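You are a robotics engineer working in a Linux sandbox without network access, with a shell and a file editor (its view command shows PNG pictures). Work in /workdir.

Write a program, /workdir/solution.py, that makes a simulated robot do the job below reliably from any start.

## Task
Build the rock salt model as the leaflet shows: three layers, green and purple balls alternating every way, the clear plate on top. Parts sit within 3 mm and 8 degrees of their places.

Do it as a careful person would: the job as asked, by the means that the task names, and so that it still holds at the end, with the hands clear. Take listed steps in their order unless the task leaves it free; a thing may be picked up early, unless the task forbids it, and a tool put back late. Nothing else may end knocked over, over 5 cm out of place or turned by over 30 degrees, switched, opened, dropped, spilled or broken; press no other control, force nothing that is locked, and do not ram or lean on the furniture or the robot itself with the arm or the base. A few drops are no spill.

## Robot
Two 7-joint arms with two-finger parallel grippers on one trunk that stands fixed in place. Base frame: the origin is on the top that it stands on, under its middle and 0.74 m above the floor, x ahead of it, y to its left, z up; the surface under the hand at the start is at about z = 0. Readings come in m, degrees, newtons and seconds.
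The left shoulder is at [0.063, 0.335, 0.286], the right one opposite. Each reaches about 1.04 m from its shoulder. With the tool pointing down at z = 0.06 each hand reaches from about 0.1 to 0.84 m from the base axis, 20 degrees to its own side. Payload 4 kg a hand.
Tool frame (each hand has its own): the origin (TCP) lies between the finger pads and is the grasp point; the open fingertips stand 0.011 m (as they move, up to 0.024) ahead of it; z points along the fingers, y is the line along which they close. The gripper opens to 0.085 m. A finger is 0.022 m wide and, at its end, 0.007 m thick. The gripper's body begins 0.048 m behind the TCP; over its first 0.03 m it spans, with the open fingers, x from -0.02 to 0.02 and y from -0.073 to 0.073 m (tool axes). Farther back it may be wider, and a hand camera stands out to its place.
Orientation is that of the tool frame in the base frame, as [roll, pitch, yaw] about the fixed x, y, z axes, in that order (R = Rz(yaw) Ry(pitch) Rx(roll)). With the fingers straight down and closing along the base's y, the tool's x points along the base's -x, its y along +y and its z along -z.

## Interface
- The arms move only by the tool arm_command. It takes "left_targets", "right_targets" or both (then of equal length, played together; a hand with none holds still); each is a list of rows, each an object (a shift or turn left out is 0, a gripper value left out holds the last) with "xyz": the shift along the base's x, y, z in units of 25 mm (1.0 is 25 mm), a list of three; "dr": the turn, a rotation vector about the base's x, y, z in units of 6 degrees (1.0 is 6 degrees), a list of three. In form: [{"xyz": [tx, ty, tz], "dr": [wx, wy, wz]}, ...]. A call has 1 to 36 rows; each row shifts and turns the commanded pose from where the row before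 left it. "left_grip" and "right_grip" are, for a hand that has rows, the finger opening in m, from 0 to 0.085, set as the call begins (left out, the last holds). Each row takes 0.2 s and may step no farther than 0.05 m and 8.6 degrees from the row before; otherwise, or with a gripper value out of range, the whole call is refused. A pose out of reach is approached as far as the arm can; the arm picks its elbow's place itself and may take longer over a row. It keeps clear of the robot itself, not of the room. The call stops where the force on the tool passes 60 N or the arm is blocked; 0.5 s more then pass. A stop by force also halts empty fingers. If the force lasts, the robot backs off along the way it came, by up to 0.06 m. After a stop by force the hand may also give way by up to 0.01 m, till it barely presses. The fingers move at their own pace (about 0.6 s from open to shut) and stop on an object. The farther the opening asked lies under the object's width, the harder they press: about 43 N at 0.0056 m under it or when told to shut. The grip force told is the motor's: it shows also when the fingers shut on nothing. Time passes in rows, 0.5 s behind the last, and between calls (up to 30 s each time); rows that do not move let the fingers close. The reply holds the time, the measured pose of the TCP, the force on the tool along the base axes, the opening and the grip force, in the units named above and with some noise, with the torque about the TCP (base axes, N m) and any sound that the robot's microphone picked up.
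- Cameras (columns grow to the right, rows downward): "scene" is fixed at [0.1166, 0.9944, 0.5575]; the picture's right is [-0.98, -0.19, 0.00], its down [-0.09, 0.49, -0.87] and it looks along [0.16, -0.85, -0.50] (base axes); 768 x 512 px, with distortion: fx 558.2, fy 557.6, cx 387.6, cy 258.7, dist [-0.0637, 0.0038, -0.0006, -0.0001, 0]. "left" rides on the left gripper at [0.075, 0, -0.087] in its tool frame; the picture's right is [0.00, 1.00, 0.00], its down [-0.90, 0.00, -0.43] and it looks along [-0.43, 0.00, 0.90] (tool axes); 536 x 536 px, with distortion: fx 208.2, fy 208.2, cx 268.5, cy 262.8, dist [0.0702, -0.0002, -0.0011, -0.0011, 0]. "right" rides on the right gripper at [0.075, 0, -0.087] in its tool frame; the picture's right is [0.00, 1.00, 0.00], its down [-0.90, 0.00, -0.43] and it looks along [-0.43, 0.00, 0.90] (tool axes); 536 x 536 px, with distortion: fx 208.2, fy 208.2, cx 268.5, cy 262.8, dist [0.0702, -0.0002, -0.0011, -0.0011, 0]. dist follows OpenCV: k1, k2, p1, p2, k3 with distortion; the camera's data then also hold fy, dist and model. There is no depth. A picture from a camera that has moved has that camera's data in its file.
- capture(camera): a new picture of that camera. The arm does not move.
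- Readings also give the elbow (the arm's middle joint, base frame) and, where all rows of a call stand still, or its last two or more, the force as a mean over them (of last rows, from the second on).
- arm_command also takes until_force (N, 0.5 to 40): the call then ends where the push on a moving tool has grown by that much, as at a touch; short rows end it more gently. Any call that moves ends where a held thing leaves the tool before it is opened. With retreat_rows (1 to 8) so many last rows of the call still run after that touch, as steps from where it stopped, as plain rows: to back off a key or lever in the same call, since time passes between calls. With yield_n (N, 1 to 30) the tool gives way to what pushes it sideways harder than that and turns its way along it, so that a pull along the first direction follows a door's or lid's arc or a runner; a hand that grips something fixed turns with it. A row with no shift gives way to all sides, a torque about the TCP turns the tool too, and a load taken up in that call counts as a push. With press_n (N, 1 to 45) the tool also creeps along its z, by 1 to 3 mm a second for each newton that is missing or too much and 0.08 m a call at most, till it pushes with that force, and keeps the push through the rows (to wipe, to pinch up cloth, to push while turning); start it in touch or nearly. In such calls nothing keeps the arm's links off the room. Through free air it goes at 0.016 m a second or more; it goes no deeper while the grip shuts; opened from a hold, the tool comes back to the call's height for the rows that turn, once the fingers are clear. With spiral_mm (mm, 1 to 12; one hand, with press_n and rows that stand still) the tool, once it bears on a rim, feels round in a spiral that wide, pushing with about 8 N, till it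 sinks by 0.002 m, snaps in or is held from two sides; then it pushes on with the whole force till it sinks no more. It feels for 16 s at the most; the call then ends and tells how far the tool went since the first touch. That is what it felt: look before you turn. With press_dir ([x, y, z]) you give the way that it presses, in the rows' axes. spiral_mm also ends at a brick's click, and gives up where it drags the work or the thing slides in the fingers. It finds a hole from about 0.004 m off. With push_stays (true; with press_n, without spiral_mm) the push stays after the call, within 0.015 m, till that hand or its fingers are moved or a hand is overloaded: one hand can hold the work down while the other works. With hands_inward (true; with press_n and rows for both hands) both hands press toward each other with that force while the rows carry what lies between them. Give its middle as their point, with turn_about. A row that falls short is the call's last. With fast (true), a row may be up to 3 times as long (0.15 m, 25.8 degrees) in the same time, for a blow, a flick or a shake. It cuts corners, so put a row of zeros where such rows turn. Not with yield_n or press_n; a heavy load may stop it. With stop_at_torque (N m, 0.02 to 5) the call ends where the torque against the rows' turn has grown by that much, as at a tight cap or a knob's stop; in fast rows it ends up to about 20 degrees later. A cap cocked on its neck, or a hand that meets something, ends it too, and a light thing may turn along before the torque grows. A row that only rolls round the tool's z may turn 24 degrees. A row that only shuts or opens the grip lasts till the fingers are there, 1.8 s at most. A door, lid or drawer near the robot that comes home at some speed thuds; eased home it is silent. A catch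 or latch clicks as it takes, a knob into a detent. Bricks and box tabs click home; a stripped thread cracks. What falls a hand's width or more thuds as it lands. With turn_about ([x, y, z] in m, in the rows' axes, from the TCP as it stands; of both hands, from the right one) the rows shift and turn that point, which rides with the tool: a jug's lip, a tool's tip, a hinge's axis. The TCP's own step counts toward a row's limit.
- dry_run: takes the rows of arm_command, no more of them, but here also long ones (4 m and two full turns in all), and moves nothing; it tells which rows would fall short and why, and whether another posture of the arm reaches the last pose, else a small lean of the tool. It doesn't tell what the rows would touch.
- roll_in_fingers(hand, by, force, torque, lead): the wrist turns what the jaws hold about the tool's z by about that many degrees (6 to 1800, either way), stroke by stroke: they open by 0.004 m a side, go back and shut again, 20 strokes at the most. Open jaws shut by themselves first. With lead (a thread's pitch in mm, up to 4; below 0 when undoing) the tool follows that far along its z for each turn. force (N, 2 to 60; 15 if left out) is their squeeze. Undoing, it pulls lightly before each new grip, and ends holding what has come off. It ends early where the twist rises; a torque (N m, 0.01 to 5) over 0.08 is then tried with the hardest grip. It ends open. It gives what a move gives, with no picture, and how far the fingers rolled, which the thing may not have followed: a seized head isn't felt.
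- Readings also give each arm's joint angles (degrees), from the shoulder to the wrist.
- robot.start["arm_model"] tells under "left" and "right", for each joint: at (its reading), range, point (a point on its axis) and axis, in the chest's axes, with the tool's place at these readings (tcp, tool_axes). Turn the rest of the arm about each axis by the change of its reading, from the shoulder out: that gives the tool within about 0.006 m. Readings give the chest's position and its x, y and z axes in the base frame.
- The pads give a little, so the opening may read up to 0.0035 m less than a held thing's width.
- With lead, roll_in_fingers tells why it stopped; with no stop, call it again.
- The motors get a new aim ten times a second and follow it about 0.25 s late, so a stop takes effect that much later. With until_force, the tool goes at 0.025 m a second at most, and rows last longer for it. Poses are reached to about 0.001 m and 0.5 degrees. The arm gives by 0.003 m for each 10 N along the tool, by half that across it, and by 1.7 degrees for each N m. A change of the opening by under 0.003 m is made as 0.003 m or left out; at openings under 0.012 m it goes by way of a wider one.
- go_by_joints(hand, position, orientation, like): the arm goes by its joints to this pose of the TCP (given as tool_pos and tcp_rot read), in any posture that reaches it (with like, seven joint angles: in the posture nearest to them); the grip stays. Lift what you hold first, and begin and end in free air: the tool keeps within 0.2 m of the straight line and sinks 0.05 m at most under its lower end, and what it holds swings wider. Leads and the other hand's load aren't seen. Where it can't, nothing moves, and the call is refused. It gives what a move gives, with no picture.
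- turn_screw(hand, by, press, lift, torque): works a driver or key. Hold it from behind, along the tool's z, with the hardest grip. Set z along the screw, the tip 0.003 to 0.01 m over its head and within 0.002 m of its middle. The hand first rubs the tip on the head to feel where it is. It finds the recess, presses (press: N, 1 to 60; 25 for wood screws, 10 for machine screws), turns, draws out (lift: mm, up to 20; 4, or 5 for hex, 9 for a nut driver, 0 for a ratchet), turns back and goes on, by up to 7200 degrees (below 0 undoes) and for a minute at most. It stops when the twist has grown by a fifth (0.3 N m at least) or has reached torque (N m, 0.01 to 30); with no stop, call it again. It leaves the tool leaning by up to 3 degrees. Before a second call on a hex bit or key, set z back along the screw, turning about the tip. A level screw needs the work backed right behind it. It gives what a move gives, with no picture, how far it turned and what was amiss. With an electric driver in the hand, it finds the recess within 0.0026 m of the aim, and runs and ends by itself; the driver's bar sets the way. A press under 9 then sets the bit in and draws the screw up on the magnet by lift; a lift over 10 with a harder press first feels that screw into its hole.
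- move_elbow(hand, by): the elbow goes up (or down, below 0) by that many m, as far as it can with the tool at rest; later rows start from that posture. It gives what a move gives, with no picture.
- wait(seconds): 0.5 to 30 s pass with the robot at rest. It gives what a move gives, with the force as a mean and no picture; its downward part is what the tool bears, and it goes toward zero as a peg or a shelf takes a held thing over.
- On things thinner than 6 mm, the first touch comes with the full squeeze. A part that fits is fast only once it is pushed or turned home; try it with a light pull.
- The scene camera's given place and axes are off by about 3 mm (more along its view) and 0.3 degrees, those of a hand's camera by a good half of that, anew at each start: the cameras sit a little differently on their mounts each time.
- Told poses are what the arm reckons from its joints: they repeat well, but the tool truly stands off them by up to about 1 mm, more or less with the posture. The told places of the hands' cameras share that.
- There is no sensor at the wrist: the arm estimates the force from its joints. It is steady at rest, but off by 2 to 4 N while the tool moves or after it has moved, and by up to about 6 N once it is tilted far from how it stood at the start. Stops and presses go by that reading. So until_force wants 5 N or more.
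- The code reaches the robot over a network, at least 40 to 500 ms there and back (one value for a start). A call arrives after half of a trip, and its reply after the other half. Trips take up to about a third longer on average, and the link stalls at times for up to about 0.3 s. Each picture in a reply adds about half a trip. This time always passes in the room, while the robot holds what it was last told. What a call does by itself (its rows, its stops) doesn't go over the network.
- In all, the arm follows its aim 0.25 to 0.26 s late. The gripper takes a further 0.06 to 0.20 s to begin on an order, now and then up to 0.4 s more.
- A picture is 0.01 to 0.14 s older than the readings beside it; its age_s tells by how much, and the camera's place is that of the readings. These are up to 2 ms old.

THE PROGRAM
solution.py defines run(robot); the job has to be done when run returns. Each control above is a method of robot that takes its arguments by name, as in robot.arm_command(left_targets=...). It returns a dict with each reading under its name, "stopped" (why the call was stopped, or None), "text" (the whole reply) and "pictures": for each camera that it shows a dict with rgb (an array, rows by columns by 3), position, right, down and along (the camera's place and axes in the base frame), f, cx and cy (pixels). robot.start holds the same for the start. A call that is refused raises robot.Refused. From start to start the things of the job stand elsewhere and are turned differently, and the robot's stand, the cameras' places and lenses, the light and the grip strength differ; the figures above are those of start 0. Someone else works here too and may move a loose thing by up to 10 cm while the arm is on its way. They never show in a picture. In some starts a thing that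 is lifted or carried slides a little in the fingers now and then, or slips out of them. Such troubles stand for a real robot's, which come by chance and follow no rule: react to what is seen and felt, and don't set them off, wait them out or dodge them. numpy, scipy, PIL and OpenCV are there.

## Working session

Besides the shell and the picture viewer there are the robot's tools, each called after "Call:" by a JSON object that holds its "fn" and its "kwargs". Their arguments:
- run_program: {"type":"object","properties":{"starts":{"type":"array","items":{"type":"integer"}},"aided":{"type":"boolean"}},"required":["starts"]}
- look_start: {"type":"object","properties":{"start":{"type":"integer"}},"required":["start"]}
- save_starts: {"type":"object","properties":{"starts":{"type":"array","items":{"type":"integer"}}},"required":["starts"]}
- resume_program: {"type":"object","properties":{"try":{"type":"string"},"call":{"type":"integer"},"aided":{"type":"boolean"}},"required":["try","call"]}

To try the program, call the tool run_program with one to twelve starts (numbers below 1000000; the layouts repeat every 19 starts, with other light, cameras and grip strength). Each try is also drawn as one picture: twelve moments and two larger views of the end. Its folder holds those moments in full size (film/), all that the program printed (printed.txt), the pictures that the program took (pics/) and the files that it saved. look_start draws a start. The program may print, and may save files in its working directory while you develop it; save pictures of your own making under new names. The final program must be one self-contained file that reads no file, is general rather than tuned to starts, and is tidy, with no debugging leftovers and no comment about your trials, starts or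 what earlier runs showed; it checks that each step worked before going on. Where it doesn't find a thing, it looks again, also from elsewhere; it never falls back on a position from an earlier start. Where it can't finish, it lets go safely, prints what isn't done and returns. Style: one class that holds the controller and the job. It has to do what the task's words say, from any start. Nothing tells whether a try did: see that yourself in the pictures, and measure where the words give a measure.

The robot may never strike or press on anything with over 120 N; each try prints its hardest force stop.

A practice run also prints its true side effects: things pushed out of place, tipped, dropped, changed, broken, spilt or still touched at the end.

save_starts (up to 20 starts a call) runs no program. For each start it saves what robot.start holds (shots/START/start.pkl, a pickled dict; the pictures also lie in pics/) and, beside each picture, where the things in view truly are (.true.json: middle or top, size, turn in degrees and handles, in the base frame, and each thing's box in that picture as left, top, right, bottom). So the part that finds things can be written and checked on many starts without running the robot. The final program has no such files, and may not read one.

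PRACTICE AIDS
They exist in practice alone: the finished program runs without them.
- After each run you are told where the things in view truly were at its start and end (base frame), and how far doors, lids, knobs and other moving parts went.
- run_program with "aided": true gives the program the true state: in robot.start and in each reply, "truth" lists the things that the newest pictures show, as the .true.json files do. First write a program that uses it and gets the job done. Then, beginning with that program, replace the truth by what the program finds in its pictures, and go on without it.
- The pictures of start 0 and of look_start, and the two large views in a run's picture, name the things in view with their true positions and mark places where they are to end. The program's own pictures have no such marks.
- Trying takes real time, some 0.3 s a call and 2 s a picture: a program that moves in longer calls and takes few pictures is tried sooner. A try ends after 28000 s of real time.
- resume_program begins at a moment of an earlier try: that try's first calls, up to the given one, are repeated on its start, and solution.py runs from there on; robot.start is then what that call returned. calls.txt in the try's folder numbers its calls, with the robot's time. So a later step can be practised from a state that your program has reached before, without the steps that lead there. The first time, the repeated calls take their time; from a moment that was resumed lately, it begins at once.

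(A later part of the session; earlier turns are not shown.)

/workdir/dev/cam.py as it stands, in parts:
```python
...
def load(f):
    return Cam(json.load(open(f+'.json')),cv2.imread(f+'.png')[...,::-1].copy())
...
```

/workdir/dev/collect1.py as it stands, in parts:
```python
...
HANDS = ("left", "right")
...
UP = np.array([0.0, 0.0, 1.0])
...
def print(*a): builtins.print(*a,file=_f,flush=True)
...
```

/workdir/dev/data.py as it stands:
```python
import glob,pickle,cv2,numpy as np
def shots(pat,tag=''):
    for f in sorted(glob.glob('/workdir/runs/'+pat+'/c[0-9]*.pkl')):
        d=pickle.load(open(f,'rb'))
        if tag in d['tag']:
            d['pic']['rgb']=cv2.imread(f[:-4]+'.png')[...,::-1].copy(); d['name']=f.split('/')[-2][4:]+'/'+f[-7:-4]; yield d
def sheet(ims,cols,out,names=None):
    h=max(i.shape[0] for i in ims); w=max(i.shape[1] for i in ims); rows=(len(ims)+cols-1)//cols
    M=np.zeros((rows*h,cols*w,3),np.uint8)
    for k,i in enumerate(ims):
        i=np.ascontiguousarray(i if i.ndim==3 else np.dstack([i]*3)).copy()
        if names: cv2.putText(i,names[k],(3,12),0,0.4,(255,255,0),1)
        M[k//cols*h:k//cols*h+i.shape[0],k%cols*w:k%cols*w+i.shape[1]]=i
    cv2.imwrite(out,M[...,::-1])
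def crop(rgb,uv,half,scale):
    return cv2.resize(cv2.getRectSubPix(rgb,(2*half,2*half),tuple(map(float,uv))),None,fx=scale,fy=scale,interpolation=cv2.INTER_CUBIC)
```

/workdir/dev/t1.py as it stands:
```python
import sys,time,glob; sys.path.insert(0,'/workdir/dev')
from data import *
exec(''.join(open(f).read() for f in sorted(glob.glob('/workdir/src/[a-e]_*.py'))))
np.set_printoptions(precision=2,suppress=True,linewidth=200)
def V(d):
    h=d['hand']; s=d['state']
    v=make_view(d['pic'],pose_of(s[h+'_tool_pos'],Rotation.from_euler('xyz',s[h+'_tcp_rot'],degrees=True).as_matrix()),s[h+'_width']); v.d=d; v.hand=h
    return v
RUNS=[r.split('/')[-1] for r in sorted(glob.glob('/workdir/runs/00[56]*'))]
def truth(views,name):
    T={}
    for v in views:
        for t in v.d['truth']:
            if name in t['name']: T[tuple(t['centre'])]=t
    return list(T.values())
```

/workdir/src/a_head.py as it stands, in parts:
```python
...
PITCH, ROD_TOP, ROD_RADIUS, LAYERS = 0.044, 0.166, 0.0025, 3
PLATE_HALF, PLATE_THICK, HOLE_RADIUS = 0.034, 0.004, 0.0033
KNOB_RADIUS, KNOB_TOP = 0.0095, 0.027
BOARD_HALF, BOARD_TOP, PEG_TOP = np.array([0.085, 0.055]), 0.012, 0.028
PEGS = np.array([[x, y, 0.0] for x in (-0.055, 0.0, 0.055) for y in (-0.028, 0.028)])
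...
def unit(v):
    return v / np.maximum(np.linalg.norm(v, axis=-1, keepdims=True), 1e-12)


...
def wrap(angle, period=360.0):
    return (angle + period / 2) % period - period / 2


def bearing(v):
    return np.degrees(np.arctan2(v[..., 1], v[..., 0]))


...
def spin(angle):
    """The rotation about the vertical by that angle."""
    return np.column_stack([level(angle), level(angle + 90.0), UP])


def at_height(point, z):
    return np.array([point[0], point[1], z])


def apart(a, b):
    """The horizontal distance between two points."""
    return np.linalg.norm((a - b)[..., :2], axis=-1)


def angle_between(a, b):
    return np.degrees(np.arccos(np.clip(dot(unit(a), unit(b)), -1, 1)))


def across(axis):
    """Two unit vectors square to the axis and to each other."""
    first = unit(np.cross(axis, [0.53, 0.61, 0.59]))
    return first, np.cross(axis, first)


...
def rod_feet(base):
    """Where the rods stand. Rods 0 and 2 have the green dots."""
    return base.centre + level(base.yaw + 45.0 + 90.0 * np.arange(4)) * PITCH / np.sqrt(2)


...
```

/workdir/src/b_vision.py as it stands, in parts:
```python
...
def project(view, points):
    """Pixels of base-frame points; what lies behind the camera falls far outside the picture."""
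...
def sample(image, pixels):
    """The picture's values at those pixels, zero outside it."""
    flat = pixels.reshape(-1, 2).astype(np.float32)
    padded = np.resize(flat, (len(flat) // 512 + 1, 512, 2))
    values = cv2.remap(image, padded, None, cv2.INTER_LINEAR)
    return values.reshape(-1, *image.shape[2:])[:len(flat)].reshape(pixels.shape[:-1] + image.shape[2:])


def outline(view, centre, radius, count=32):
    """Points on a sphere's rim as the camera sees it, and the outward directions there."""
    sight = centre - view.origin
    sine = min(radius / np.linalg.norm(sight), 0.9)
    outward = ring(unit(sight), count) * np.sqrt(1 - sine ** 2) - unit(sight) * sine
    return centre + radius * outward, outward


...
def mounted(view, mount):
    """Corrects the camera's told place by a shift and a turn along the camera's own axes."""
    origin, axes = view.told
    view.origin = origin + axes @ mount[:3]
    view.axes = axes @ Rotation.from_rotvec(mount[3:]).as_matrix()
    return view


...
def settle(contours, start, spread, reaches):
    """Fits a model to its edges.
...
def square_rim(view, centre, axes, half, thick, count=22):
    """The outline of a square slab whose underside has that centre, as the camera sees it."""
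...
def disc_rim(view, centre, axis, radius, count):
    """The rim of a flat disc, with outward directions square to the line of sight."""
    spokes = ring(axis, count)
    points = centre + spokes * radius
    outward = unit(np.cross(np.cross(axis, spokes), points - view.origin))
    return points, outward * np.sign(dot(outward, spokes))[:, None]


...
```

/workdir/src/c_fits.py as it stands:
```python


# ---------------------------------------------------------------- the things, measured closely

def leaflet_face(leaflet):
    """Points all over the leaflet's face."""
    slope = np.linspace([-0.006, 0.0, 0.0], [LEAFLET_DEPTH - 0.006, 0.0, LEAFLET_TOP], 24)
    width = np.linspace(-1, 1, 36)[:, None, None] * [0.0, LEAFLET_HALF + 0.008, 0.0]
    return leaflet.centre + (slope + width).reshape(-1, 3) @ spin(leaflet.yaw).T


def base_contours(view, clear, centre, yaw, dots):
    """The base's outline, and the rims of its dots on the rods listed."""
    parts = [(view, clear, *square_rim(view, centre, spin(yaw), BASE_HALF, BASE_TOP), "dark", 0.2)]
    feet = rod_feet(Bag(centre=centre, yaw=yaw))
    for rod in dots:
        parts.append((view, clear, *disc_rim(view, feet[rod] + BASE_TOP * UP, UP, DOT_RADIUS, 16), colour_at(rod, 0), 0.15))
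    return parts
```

```bash
cd /workdir; cat >> src/c_fits.py <<'E'


def fit_mount(views, base, mount):
    """Fits the camera's place on the hand, together with the base that all these views show."""
    def contours(x):
        return [part for view in views
                for part in base_contours(mounted(view, x[3:]), view.clear, at_height(x, 0.0), x[2], range(4))]

    return settle(contours, [*base.centre[:2], base.yaw, *mount], [0.01, 0.01, 5, 0.002, 0.002, 0.003, 0.004, 0.004, 0.004],
                  (7, 4, 2))


def fit_sphere(views, colour, centre, spread, reaches, axis=None):
    """Fits a ball's centre; blur makes the ball seem a little larger or smaller, which is fitted too."""
    def contours(x):
        parts = []
        for view in views:
            radius = RADIUS[colour] + x[3] * np.linalg.norm(centre - view.origin) / view.lens[0, 0]
            points, outward = outline(view, x[:3], radius, 48)
            if axis is not None:
                bare = np.linalg.norm(np.cross(outline(view, centre, 1e-3, 48)[1], flattened(axis, centre - view.origin)), axis=1)
                points, outward = (part[bare * RADIUS[colour] > 1.3 * SLEEVE_RADIUS] for part in (points, outward))
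            parts.append((view, view.clear, points, outward, colour, 0.2))
        return parts

    return settle(contours, [*centre, 0.0], [*spread, 0.25], reaches)


def flattened(axis, sight):
    """The direction in which an axis seems to run, seen along that line of sight."""
    return unit(axis - unit(sight) * dot(axis, unit(sight))[..., None])


def sleeve_score(view, colour, centre, axes):
    """How well the picture shows a ball's sleeve along each of these axes."""
    radius, eye = RADIUS[colour], view.origin - centre
    sight = unit(eye)
    axes = axes * np.sign(dot(axes, sight) + 1e-9)[:, None]
    facing = dot(axes, sight)
    side = unit(np.cross(axes, sight))
    front = np.cross(side, axes)
    neck = np.sqrt(radius ** 2 - SLEEVE_RADIUS ** 2)
    points, tangents, weights = [], [], []
    for end in (1, -1):
        for edge in (1, -1):
            for height in neck + (SLEEVE_HALF - neck) * np.arange(0.125, 1, 0.25):
                points.append(axes * end * height + side * edge * SLEEVE_RADIUS)
                tangents.append(axes)
                weights.append(np.sqrt(1 - facing ** 2) * (SLEEVE_HALF - neck) / 4)
    for height, size, shown in ((SLEEVE_HALF, SLEEVE_RADIUS, 0), (SLEEVE_HALF, BORE_RADIUS, 0), (neck, SLEEVE_RADIUS, 1),
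                                (-SLEEVE_HALF, SLEEVE_RADIUS, 1), (-neck, SLEEVE_RADIUS, 1)):
        for a in np.radians(np.arange(7.5, 360, 15) if shown == 0 else np.arange(-82.5, 90, 15)):
            points.append(axes * height + (front * np.cos(a) + side * np.sin(a)) * size)
            tangents.append(side * np.cos(a) - front * np.sin(a))
            weights.append(np.hypot(np.cos(a), np.sin(a) * facing) * size * np.radians(15) * (1 if shown else np.clip(facing * 3, 0.5, 1)))
    points, tangents, weights = np.array(points), np.array(tangents), np.array(weights)
    towards = unit(eye - points)
    hidden = (dot(points, towards) < 0) & (np.linalg.norm(np.cross(points, towards), axis=-1) < radius * 1.03)
    pixels = project(view, centre + points)
    normals = unit(project(view, centre + points + 1e-4 * tangents) - pixels)[..., ::-1] * [1, -1]
    before, after = sample(view.image, pixels - normals), sample(view.image, pixels + normals)
    contrast = np.linalg.norm(after - before, axis=-1) / (np.linalg.norm(after + before, axis=-1) + 30)
    edges = np.sum((np.tanh(contrast / 0.1) - 0.3) * weights * ~hidden * sample(view.clear, pixels), 0)

    ticks = np.linspace(-radius, radius, 21)
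    grid = np.stack(np.meshgrid(ticks, ticks), -1).reshape(-1, 2)
    grid = grid[np.linalg.norm(grid, axis=1) < 0.92 * radius]
    skin = grid @ np.array(across(sight)) + np.sqrt(radius ** 2 - np.sum(grid ** 2, 1))[:, None] * sight
    pixels = project(view, centre + skin)
    tint = sample(view.tint[colour], pixels)
    grey = np.clip(1 - 2 * tint / max(np.percentile(tint, 70), 0.2), -1, 1) * sample(view.clear, pixels)
    covered = np.zeros((len(axes), len(skin)), bool)
    for height in np.linspace(neck, SLEEVE_HALF, 5):
        towards = unit(eye - skin)
        reach = (height - axes @ skin.T) / np.maximum(axes @ towards.T, 1e-3)
        hit = skin + towards * reach[..., None] - axes[:, None] * height
        covered |= (reach > -0.002) & (np.linalg.norm(hit, axis=-1) < SLEEVE_RADIUS)
    return edges + covered @ grey * (ticks[1] - ticks[0]) ** 2 / 0.003


def fit_axis(views, colour, centre, near=UP, within=90.0):
    """The direction of a ball's sleeve, within that angle of a given one."""
    for _ in range(3):
        turns = np.arange(300)
        tilt = np.arccos(1 - (1 - np.cos(np.radians(within))) * turns / turns[-1])[:, None]
        first, second = across(near)
        axes = near * np.cos(tilt) + np.sin(tilt) * (first * np.cos(2.4 * turns[:, None]) + second * np.sin(2.4 * turns[:, None]))
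        scores = sum(sleeve_score(view, colour, centre, axes) for view in views)
        near, within = axes[scores.argmax()], within / 5
    return near, scores.max()
E
cat > dev/mounts.py <<'E'
exec(open('/workdir/dev/t1.py').read())
M={}
for r in RUNS:
  allv=[V(d) for d in shots(r,'') if d['tag'] in('calib','survey')]
  for h in HANDS:
    vs=[v for v in allv if v.hand==h]
    T=truth(vs[-3:],'lattice')[-1]
    f=fit_mount(vs,Bag(centre=np.array(T['centre']),yaw=T['yaw']),np.zeros(6)); M[r,h]=f.x[3:]
pickle.dump(M,open('/workdir/dev/mounts.pkl','wb'))
E
python dev/mounts.py
cat > dev/t2.py <<'E'
exec(open('/workdir/dev/t1.py').read())
M=pickle.load(open('/workdir/dev/mounts.pkl','rb')); R=[]
for r in RUNS:
  ds=list(shots(r,' '))
  for da,dh in zip(ds[::2],ds[1::2]):
    n=da['tag'][6:]
    if 'ball' not in n: continue
    va,vh=(mounted(V(d),M[r,d['hand']]) for d in (da,dh)); col=n.split()[0]
    t=min([t for t in dh['truth'] if t['name']==n],key=lambda t:apart(np.array(t['centre']),vh.tool[:3])); c=np.array(t['centre'])
    t0=time.time()
    f1=fit_sphere([va],col,at_height(c,0.022)+[.002,.002,0],[.01,.01,.008],(5,3))
    a1,s1=fit_axis([va],col,f1.x[:3])
    f=fit_sphere([va,vh],col,f1.x[:3],[.01,.01,.01],(6,3))
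    a,s=fit_axis([vh],col,f.x[:3])
    g=fit_sphere([va,vh],col,f.x[:3],[.01,.01,.01],(2,),a)
    a,s=fit_axis([vh],col,g.x[:3],a,12)
    ti=lambda a:'%3.0f/%4.0f'%(angle_between(a*np.sign(a[2]),UP),wrap(bearing(a)-t['yaw'],180))
    print(da['name'],col[0],t['tilt'],'| %5.1f %.2f'%((f1.x[2]-c[2])*1000,f1.share),ti(a1),'%.3f |'%s1,(g.x[:3]-c)*1000,'%.2f %.2f'%(g.x[3],g.share),ti(a),'%.3f %.1fs'%(s,time.time()-t0))
E
python dev/t2.py
```

```text
start1/007 p 0 |  -8.7 0.81   8/  89 0.060 | [-0.84 -2.89 -3.07] -0.02 0.96   5/ -80 0.064 0.2s
start1/015 g 0 |  -6.0 1.00   6/ -33 0.073 | [-1.52  1.01  0.34] -0.30 0.97   0/   3 0.080 0.2s
start1/017 p 90 |  -0.5 0.77  86/  88 0.063 | [-1.08  1.3   1.  ] -0.30 0.96  88/  89 0.068 0.2s
start0/007 p 0 |  -8.6 0.85   5/ -23 0.071 | [ 0.06  0.69 -0.33] 0.08 0.87   1/ -25 0.082 0.2s
start0/017 p 0 |  -0.5 0.81   1/  15 0.078 | [ 1.03  1.06 -1.9 ] -0.08 0.98   2/  23 0.080 0.2s
start10/007 g 0 |  -3.8 1.00   1/  70 0.070 | [-0.32  1.63 -3.14] -0.18 0.99   2/ -87 0.082 0.2s
start10/015 g 0 |  -4.1 1.00   1/ -33 0.074 | [-0.95  0.86  0.18] -0.25 0.96   2/ -30 0.083 0.2s
start11/007 g 0 |  -7.1 1.00   0/ -31 0.071 | [ 0.79  0.94 -4.37] -0.32 0.99   0/ -22 0.076 0.2s
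start11/017 g 0 |   0.0 0.00  46/  42 0.026 | [ 2.28 -2.98  4.11] 0.00 0.09  33/  15 0.064 0.2s
start12/007 g 0 |  -3.3 1.00   2/  -6 0.077 | [ 0.32 -0.37 -1.62] -0.14 0.97   1/ -68 0.086 0.2s
start12/015 p 0 |  -1.4 0.71   5/   6 0.072 | [ 2.35  2.84 -4.85] -0.01 0.81   1/  52 0.082 0.2s
start13/007 g 0 |  -3.8 1.00   6/ -36 0.072 | [-0.16 -1.01 -1.85] -0.25 0.99   1/  51 0.083 0.2s
start13/015 p 0 |  -0.2 0.92   5/  74 0.075 | [ 0.59  1.31 -1.13] -0.07 0.98   1/ -87 0.084 0.2s
start13/017 g 90 |  -0.1 1.00  84/ -90 0.038 | [0.51 0.29 0.87] -0.25 0.88  85/ -90 0.042 0.2s
start15/007 g 0 |  -3.7 1.00   1/  -7 0.077 | [ 0.39  0.37 -1.66] -0.19 0.99   1/  82 0.083 0.2s
start15/015 p 0 |  -5.0 0.94   5/  52 0.070 | [-0.77  0.44  3.51] 0.05 0.88   3/  49 0.079 0.2s
start16/007 g 0 | -10.0 1.00   2/  30 0.077 | [0.18 0.14 0.61] -0.29 0.94   1/  28 0.088 0.2s
start16/015 g 0 |  -4.2 1.00   0/  87 0.078 | [ 1.45  0.14 -0.63] -0.29 0.87   1/ -69 0.083 0.2s
start18/007 g 0 |  -5.3 1.00   1/  52 0.079 | [-1.38  0.   -0.39] -0.35 0.97   1/ -16 0.082 0.2s
start18/015 g 0 |  -3.0 1.00   0/ -86 0.078 | [-0.26  1.18 -0.78] -0.17 0.97   2/ -32 0.086 0.2s
start2/007 p 0 |   0.1 0.81   6/ -48 0.062 | [ 0.83 -3.19 -4.68] 0.05 1.00   1/  53 0.074 0.2s
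start2/015 g 0 |  -9.5 0.96   7/  34 0.077 | [-0.97 -0.06 -0.19] -0.24 0.97   1/  79 0.085 0.2s
start3/007 p 0 |   0.2 0.90   4/  37 0.064 | [-0.91 -2.6  -4.86] 0.02 1.00   1/  29 0.080 0.2s
start3/015 g 0 |  -6.4 1.00   1/ -48 0.070 | [-0.13  3.28 -3.67] -0.35 0.92   4/ -11 0.076 0.2s
start3/017 g 90 |  -4.0 0.88  90/  89 0.043 | [-0.63  3.18 -3.36] -0.30 0.83  89/  89 0.048 0.2s
start5/007 p 0 |  -0.4 0.81   2/  79 0.077 | [ 1.34  0.95 -1.94] -0.07 1.00   3/  51 0.086 0.2s
start5/015 p 0 |  -1.0 0.81   1/  83 0.077 | [-0.24 -0.06 -0.08] -0.17 1.00   3/ -85 0.084 0.2s
start9/007 p 0 |   0.8 0.62   6/ -89 0.070 | [ 0.03 -1.51 -3.62] 0.09 0.85   1/  -3 0.083 0.2s
start9/015 g 0 |  -5.0 0.96   6/ -36 0.074 | [1.13 0.06 0.24] -0.33 0.91   1/  89 0.084 0.2s
```

```bash
cd /workdir; cat >> src/c_fits.py <<'E'


def plate_axes(x):
    return Rotation.from_rotvec([x[4], x[5], 0.0], degrees=True).as_matrix() @ spin(x[3])


def plate_contours(view, x):
    """The plate's outline and holes, for x = its underside's middle, its yaw and two tilts."""
    axes = plate_axes(x)
    parts = [(view, view.clear, *square_rim(view, x[:3], axes, PLATE_HALF, PLATE_THICK), "pale", 0.08)]
    for hole in rod_feet(Bag(centre=PLATE_THICK * UP * 0.5, yaw=0.0)) @ axes.T + x[:3]:
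        points, outward = disc_rim(view, hole, axes[:, 2], HOLE_RADIUS, 10)
        parts.append((view, view.clear, points, -outward, "pale", 0.06))
    return parts
E
cat > dev/t2.py <<'E'
exec(open('/workdir/dev/t1.py').read())
M=pickle.load(open('/workdir/dev/mounts.pkl','rb')); R=[]; ims=[]
for r in RUNS:
  ds=list(shots(r,'top plate'))
  for da,dh in zip(ds[::2],ds[1::2]):
    va,vh=(mounted(V(d),M[r,d['hand']]) for d in (da,dh))
    t=[t for t in dh['truth'] if t['name']=='top plate'][0]; c=np.array(t['centre']); c[2]=0
    def con(x):
        global PLATE_HALF,HOLE_RADIUS
        PLATE_HALF,HOLE_RADIUS=x[6:]
        return plate_contours(vh,x)
    f=settle(con,[*c,t['yaw'],0,0,.034,.0033],[.01,.01,.0001,10,.01,.01,.002,.001],(6,3,2))
    print(da['name'],t['size'],(f.x[:3]-c)*1000,'%.1f'%(f.x[3]-t['yaw']),f.x[6:]*1000,'%.2f'%f.share)
    v=vh; uv=project(v,f.x[:3]); S=4; H=60
    im=crop(v.d['pic']['rgb'],uv,H,S)
    pts=[p[2] for p in con(f.x)]+[disc_rim(v,f.x[:3]+z*UP,UP,KNOB_RADIUS,16)[0] for z in (0.004,0.027)]
    for q in project(v,np.vstack(pts)): cv2.circle(im,tuple(np.round((q-uv+H)*S-.5).astype(int)),1,(255,0,0),-1)
    ims.append(im)
sheet(ims[:6],3,'/workdir/dev/a.png')
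E
python dev/t2.py
```

```text
start0/009 [0.068, 0.068, 0.027] [ 0.06 -0.08  0.01] 0.2 [34.01  2.66] 0.93
start11/009 [0.068, 0.068, 0.027] [ 0.69 -0.17 -0.  ] -0.4 [34.43  3.55] 0.65
start13/019 [0.068, 0.068, 0.027] [0.85 1.31 0.01] 0.3 [34.21  2.64] 0.94
start15/017 [0.068, 0.068, 0.027] [-0.98  2.56  0.01] -0.6 [34.27  2.56] 0.91
start2/017 [0.068, 0.068, 0.027] [-0.02 -0.56  0.01] 0.5 [34.31  2.6 ] 0.91
start3/019 [0.068, 0.068, 0.027] [0.08 2.28 0.01] 0.2 [34.15  2.73] 0.92
start9/017 [0.068, 0.068, 0.027] [1.18 0.64 0.01] -0.6 [34.38  2.41] 0.94
```

View /workdir/dev/a.png

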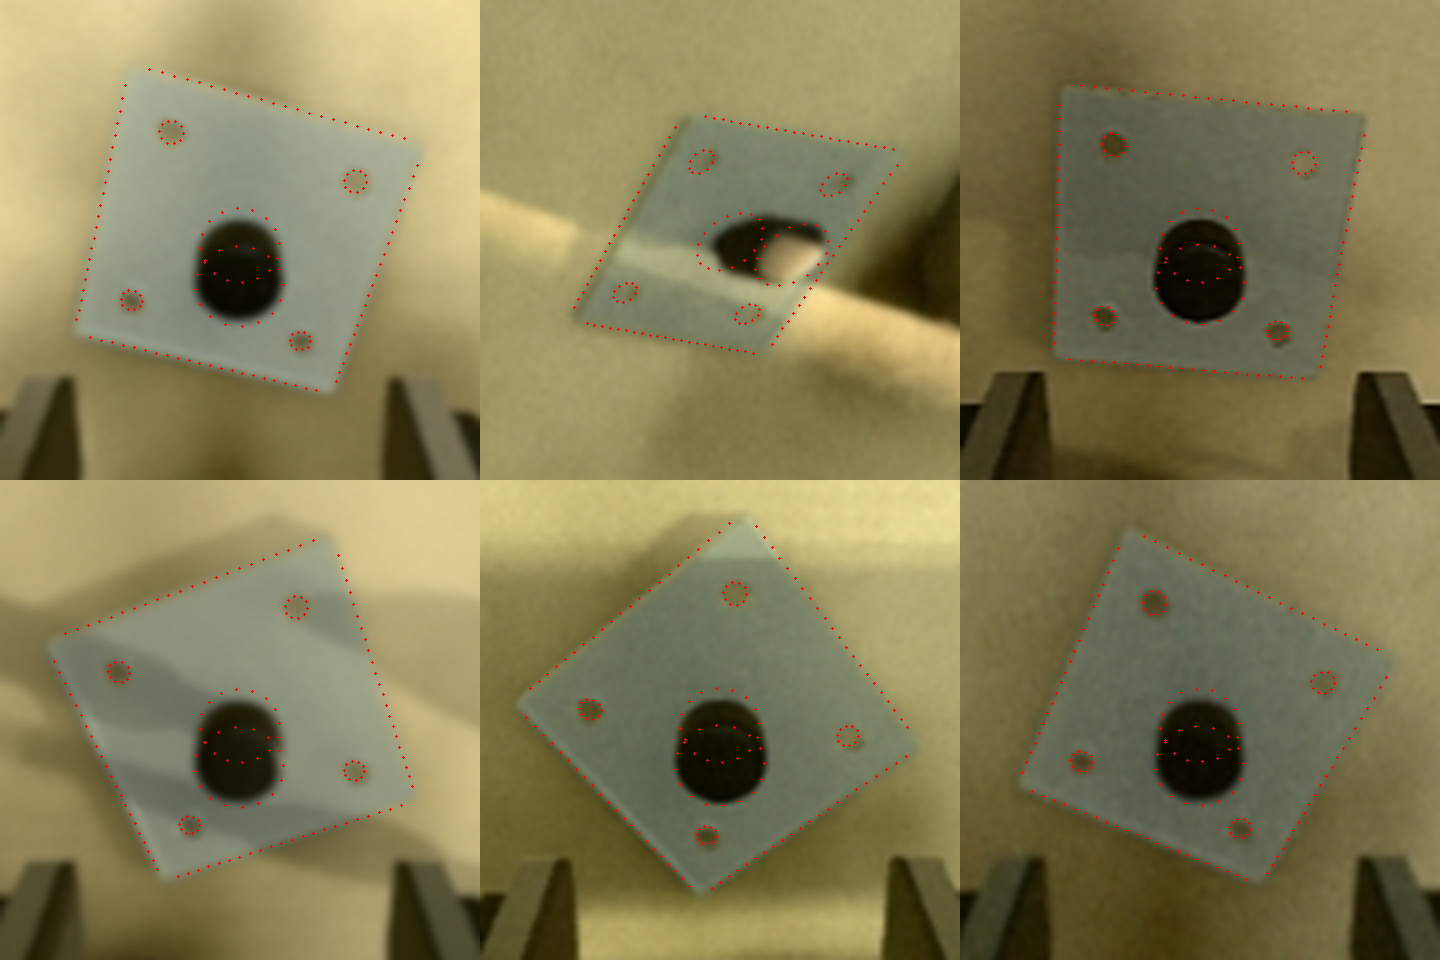

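```bash
cd /workdir; sed -i 's/PLATE_HALF, PLATE_THICK, HOLE_RADIUS = 0.034, 0.004, 0.0033/PLATE_HALF, PLATE_THICK, HOLE_RADIUS = 0.0342, 0.004, 0.0026/; s/KNOB_RADIUS, KNOB_TOP = 0.0095, 0.027/KNOB_RADIUS, KNOB_TOP = 0.009, 0.027/' src/a_head.py
cat > dev/t2.py <<'E'
exec(open('/workdir/dev/t1.py').read())
s=pickle.load(open('/workdir/shots/0/start.pkl','rb'))
for h in HANDS:
    m=s['arm_model'][h]; print(m['range']); print(np.linalg.norm(np.diff(np.array(m['point']+[m['tcp']]),axis=0),axis=1)*100)
M=pickle.load(open('/workdir/dev/mounts.pkl','rb')); ims=[]
for r in ['006_start0','006_start15','006_start16']:
  for d in list(shots(r,'hover'))[:2]:
    v=mounted(V(d),M[r,d['hand']])
    T=[t for t in d['truth'] if t['name']=='peg board']
    if not T: continue
    t=min(T,key=lambda t:apart(np.array(t['centre']),v.tool[:3])); c=at_height(t['centre'],0); print(t['size'],t['yaw'])
    R=spin(float(t['yaw'])+(0 if t['size'][0]>t['size'][1] else 90))
    uv=project(v,c); S=2; H=120
    im=crop(v.d['pic']['rgb'],uv,H,S)
    pts=np.vstack([c+PEGS@R.T+z*UP for z in(BOARD_TOP,PEG_TOP)])
    for q in project(v,pts): cv2.circle(im,tuple(np.round((q-uv+H)*S-.5).astype(int)),2,(0,0,255),-1)
    ims.append(im)
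sheet(ims[:3],3,'/workdir/dev/a.png')
E
python dev/t2.py; grep -h -m3 -i "stop" runs/004_start0/printed.txt | cut -c1-400
```

```text
[[-175.0, 175.0], [-126.0, 126.0], [-175.0, 175.0], [2.0, 145.0], [-175.0, 175.0], [-117.0, 117.0], [-175.0, 175.0]]
[12.84 21.05 21.05 20.86 10.59 16.74 14.21]
[[-175.0, 175.0], [-126.0, 126.0], [-175.0, 175.0], [2.0, 145.0], [-175.0, 175.0], [-117.0, 117.0], [-175.0, 175.0]]
[12.84 21.05 21.04 20.86 10.59 16.75 14.2 ]
[0.17, 0.11, 0.028] -90.0
[0.17, 0.11, 0.028] -90.0
[0.17, 0.11, 0.028] -107.0
[0.17, 0.11, 0.028] -107.0
[0.17, 0.11, 0.028] -90.0
[0.17, 0.11, 0.028] -90.0
go l [0.3656 0.1466 0.185 ] [-125.    0.] err [-1.  -0.9 14.7] [ 0.1 -0.1  0.2] F [-0.6, 0.2, -0.2] w 0.0311 26.2 stopped in row 5 (left hand): the force on the tool changed by as much as was asked; the commanded pose now lies on the row's line, as far along as the tool got t 71.7 J [ 29  14  -2 112   1  54  93] {}
```

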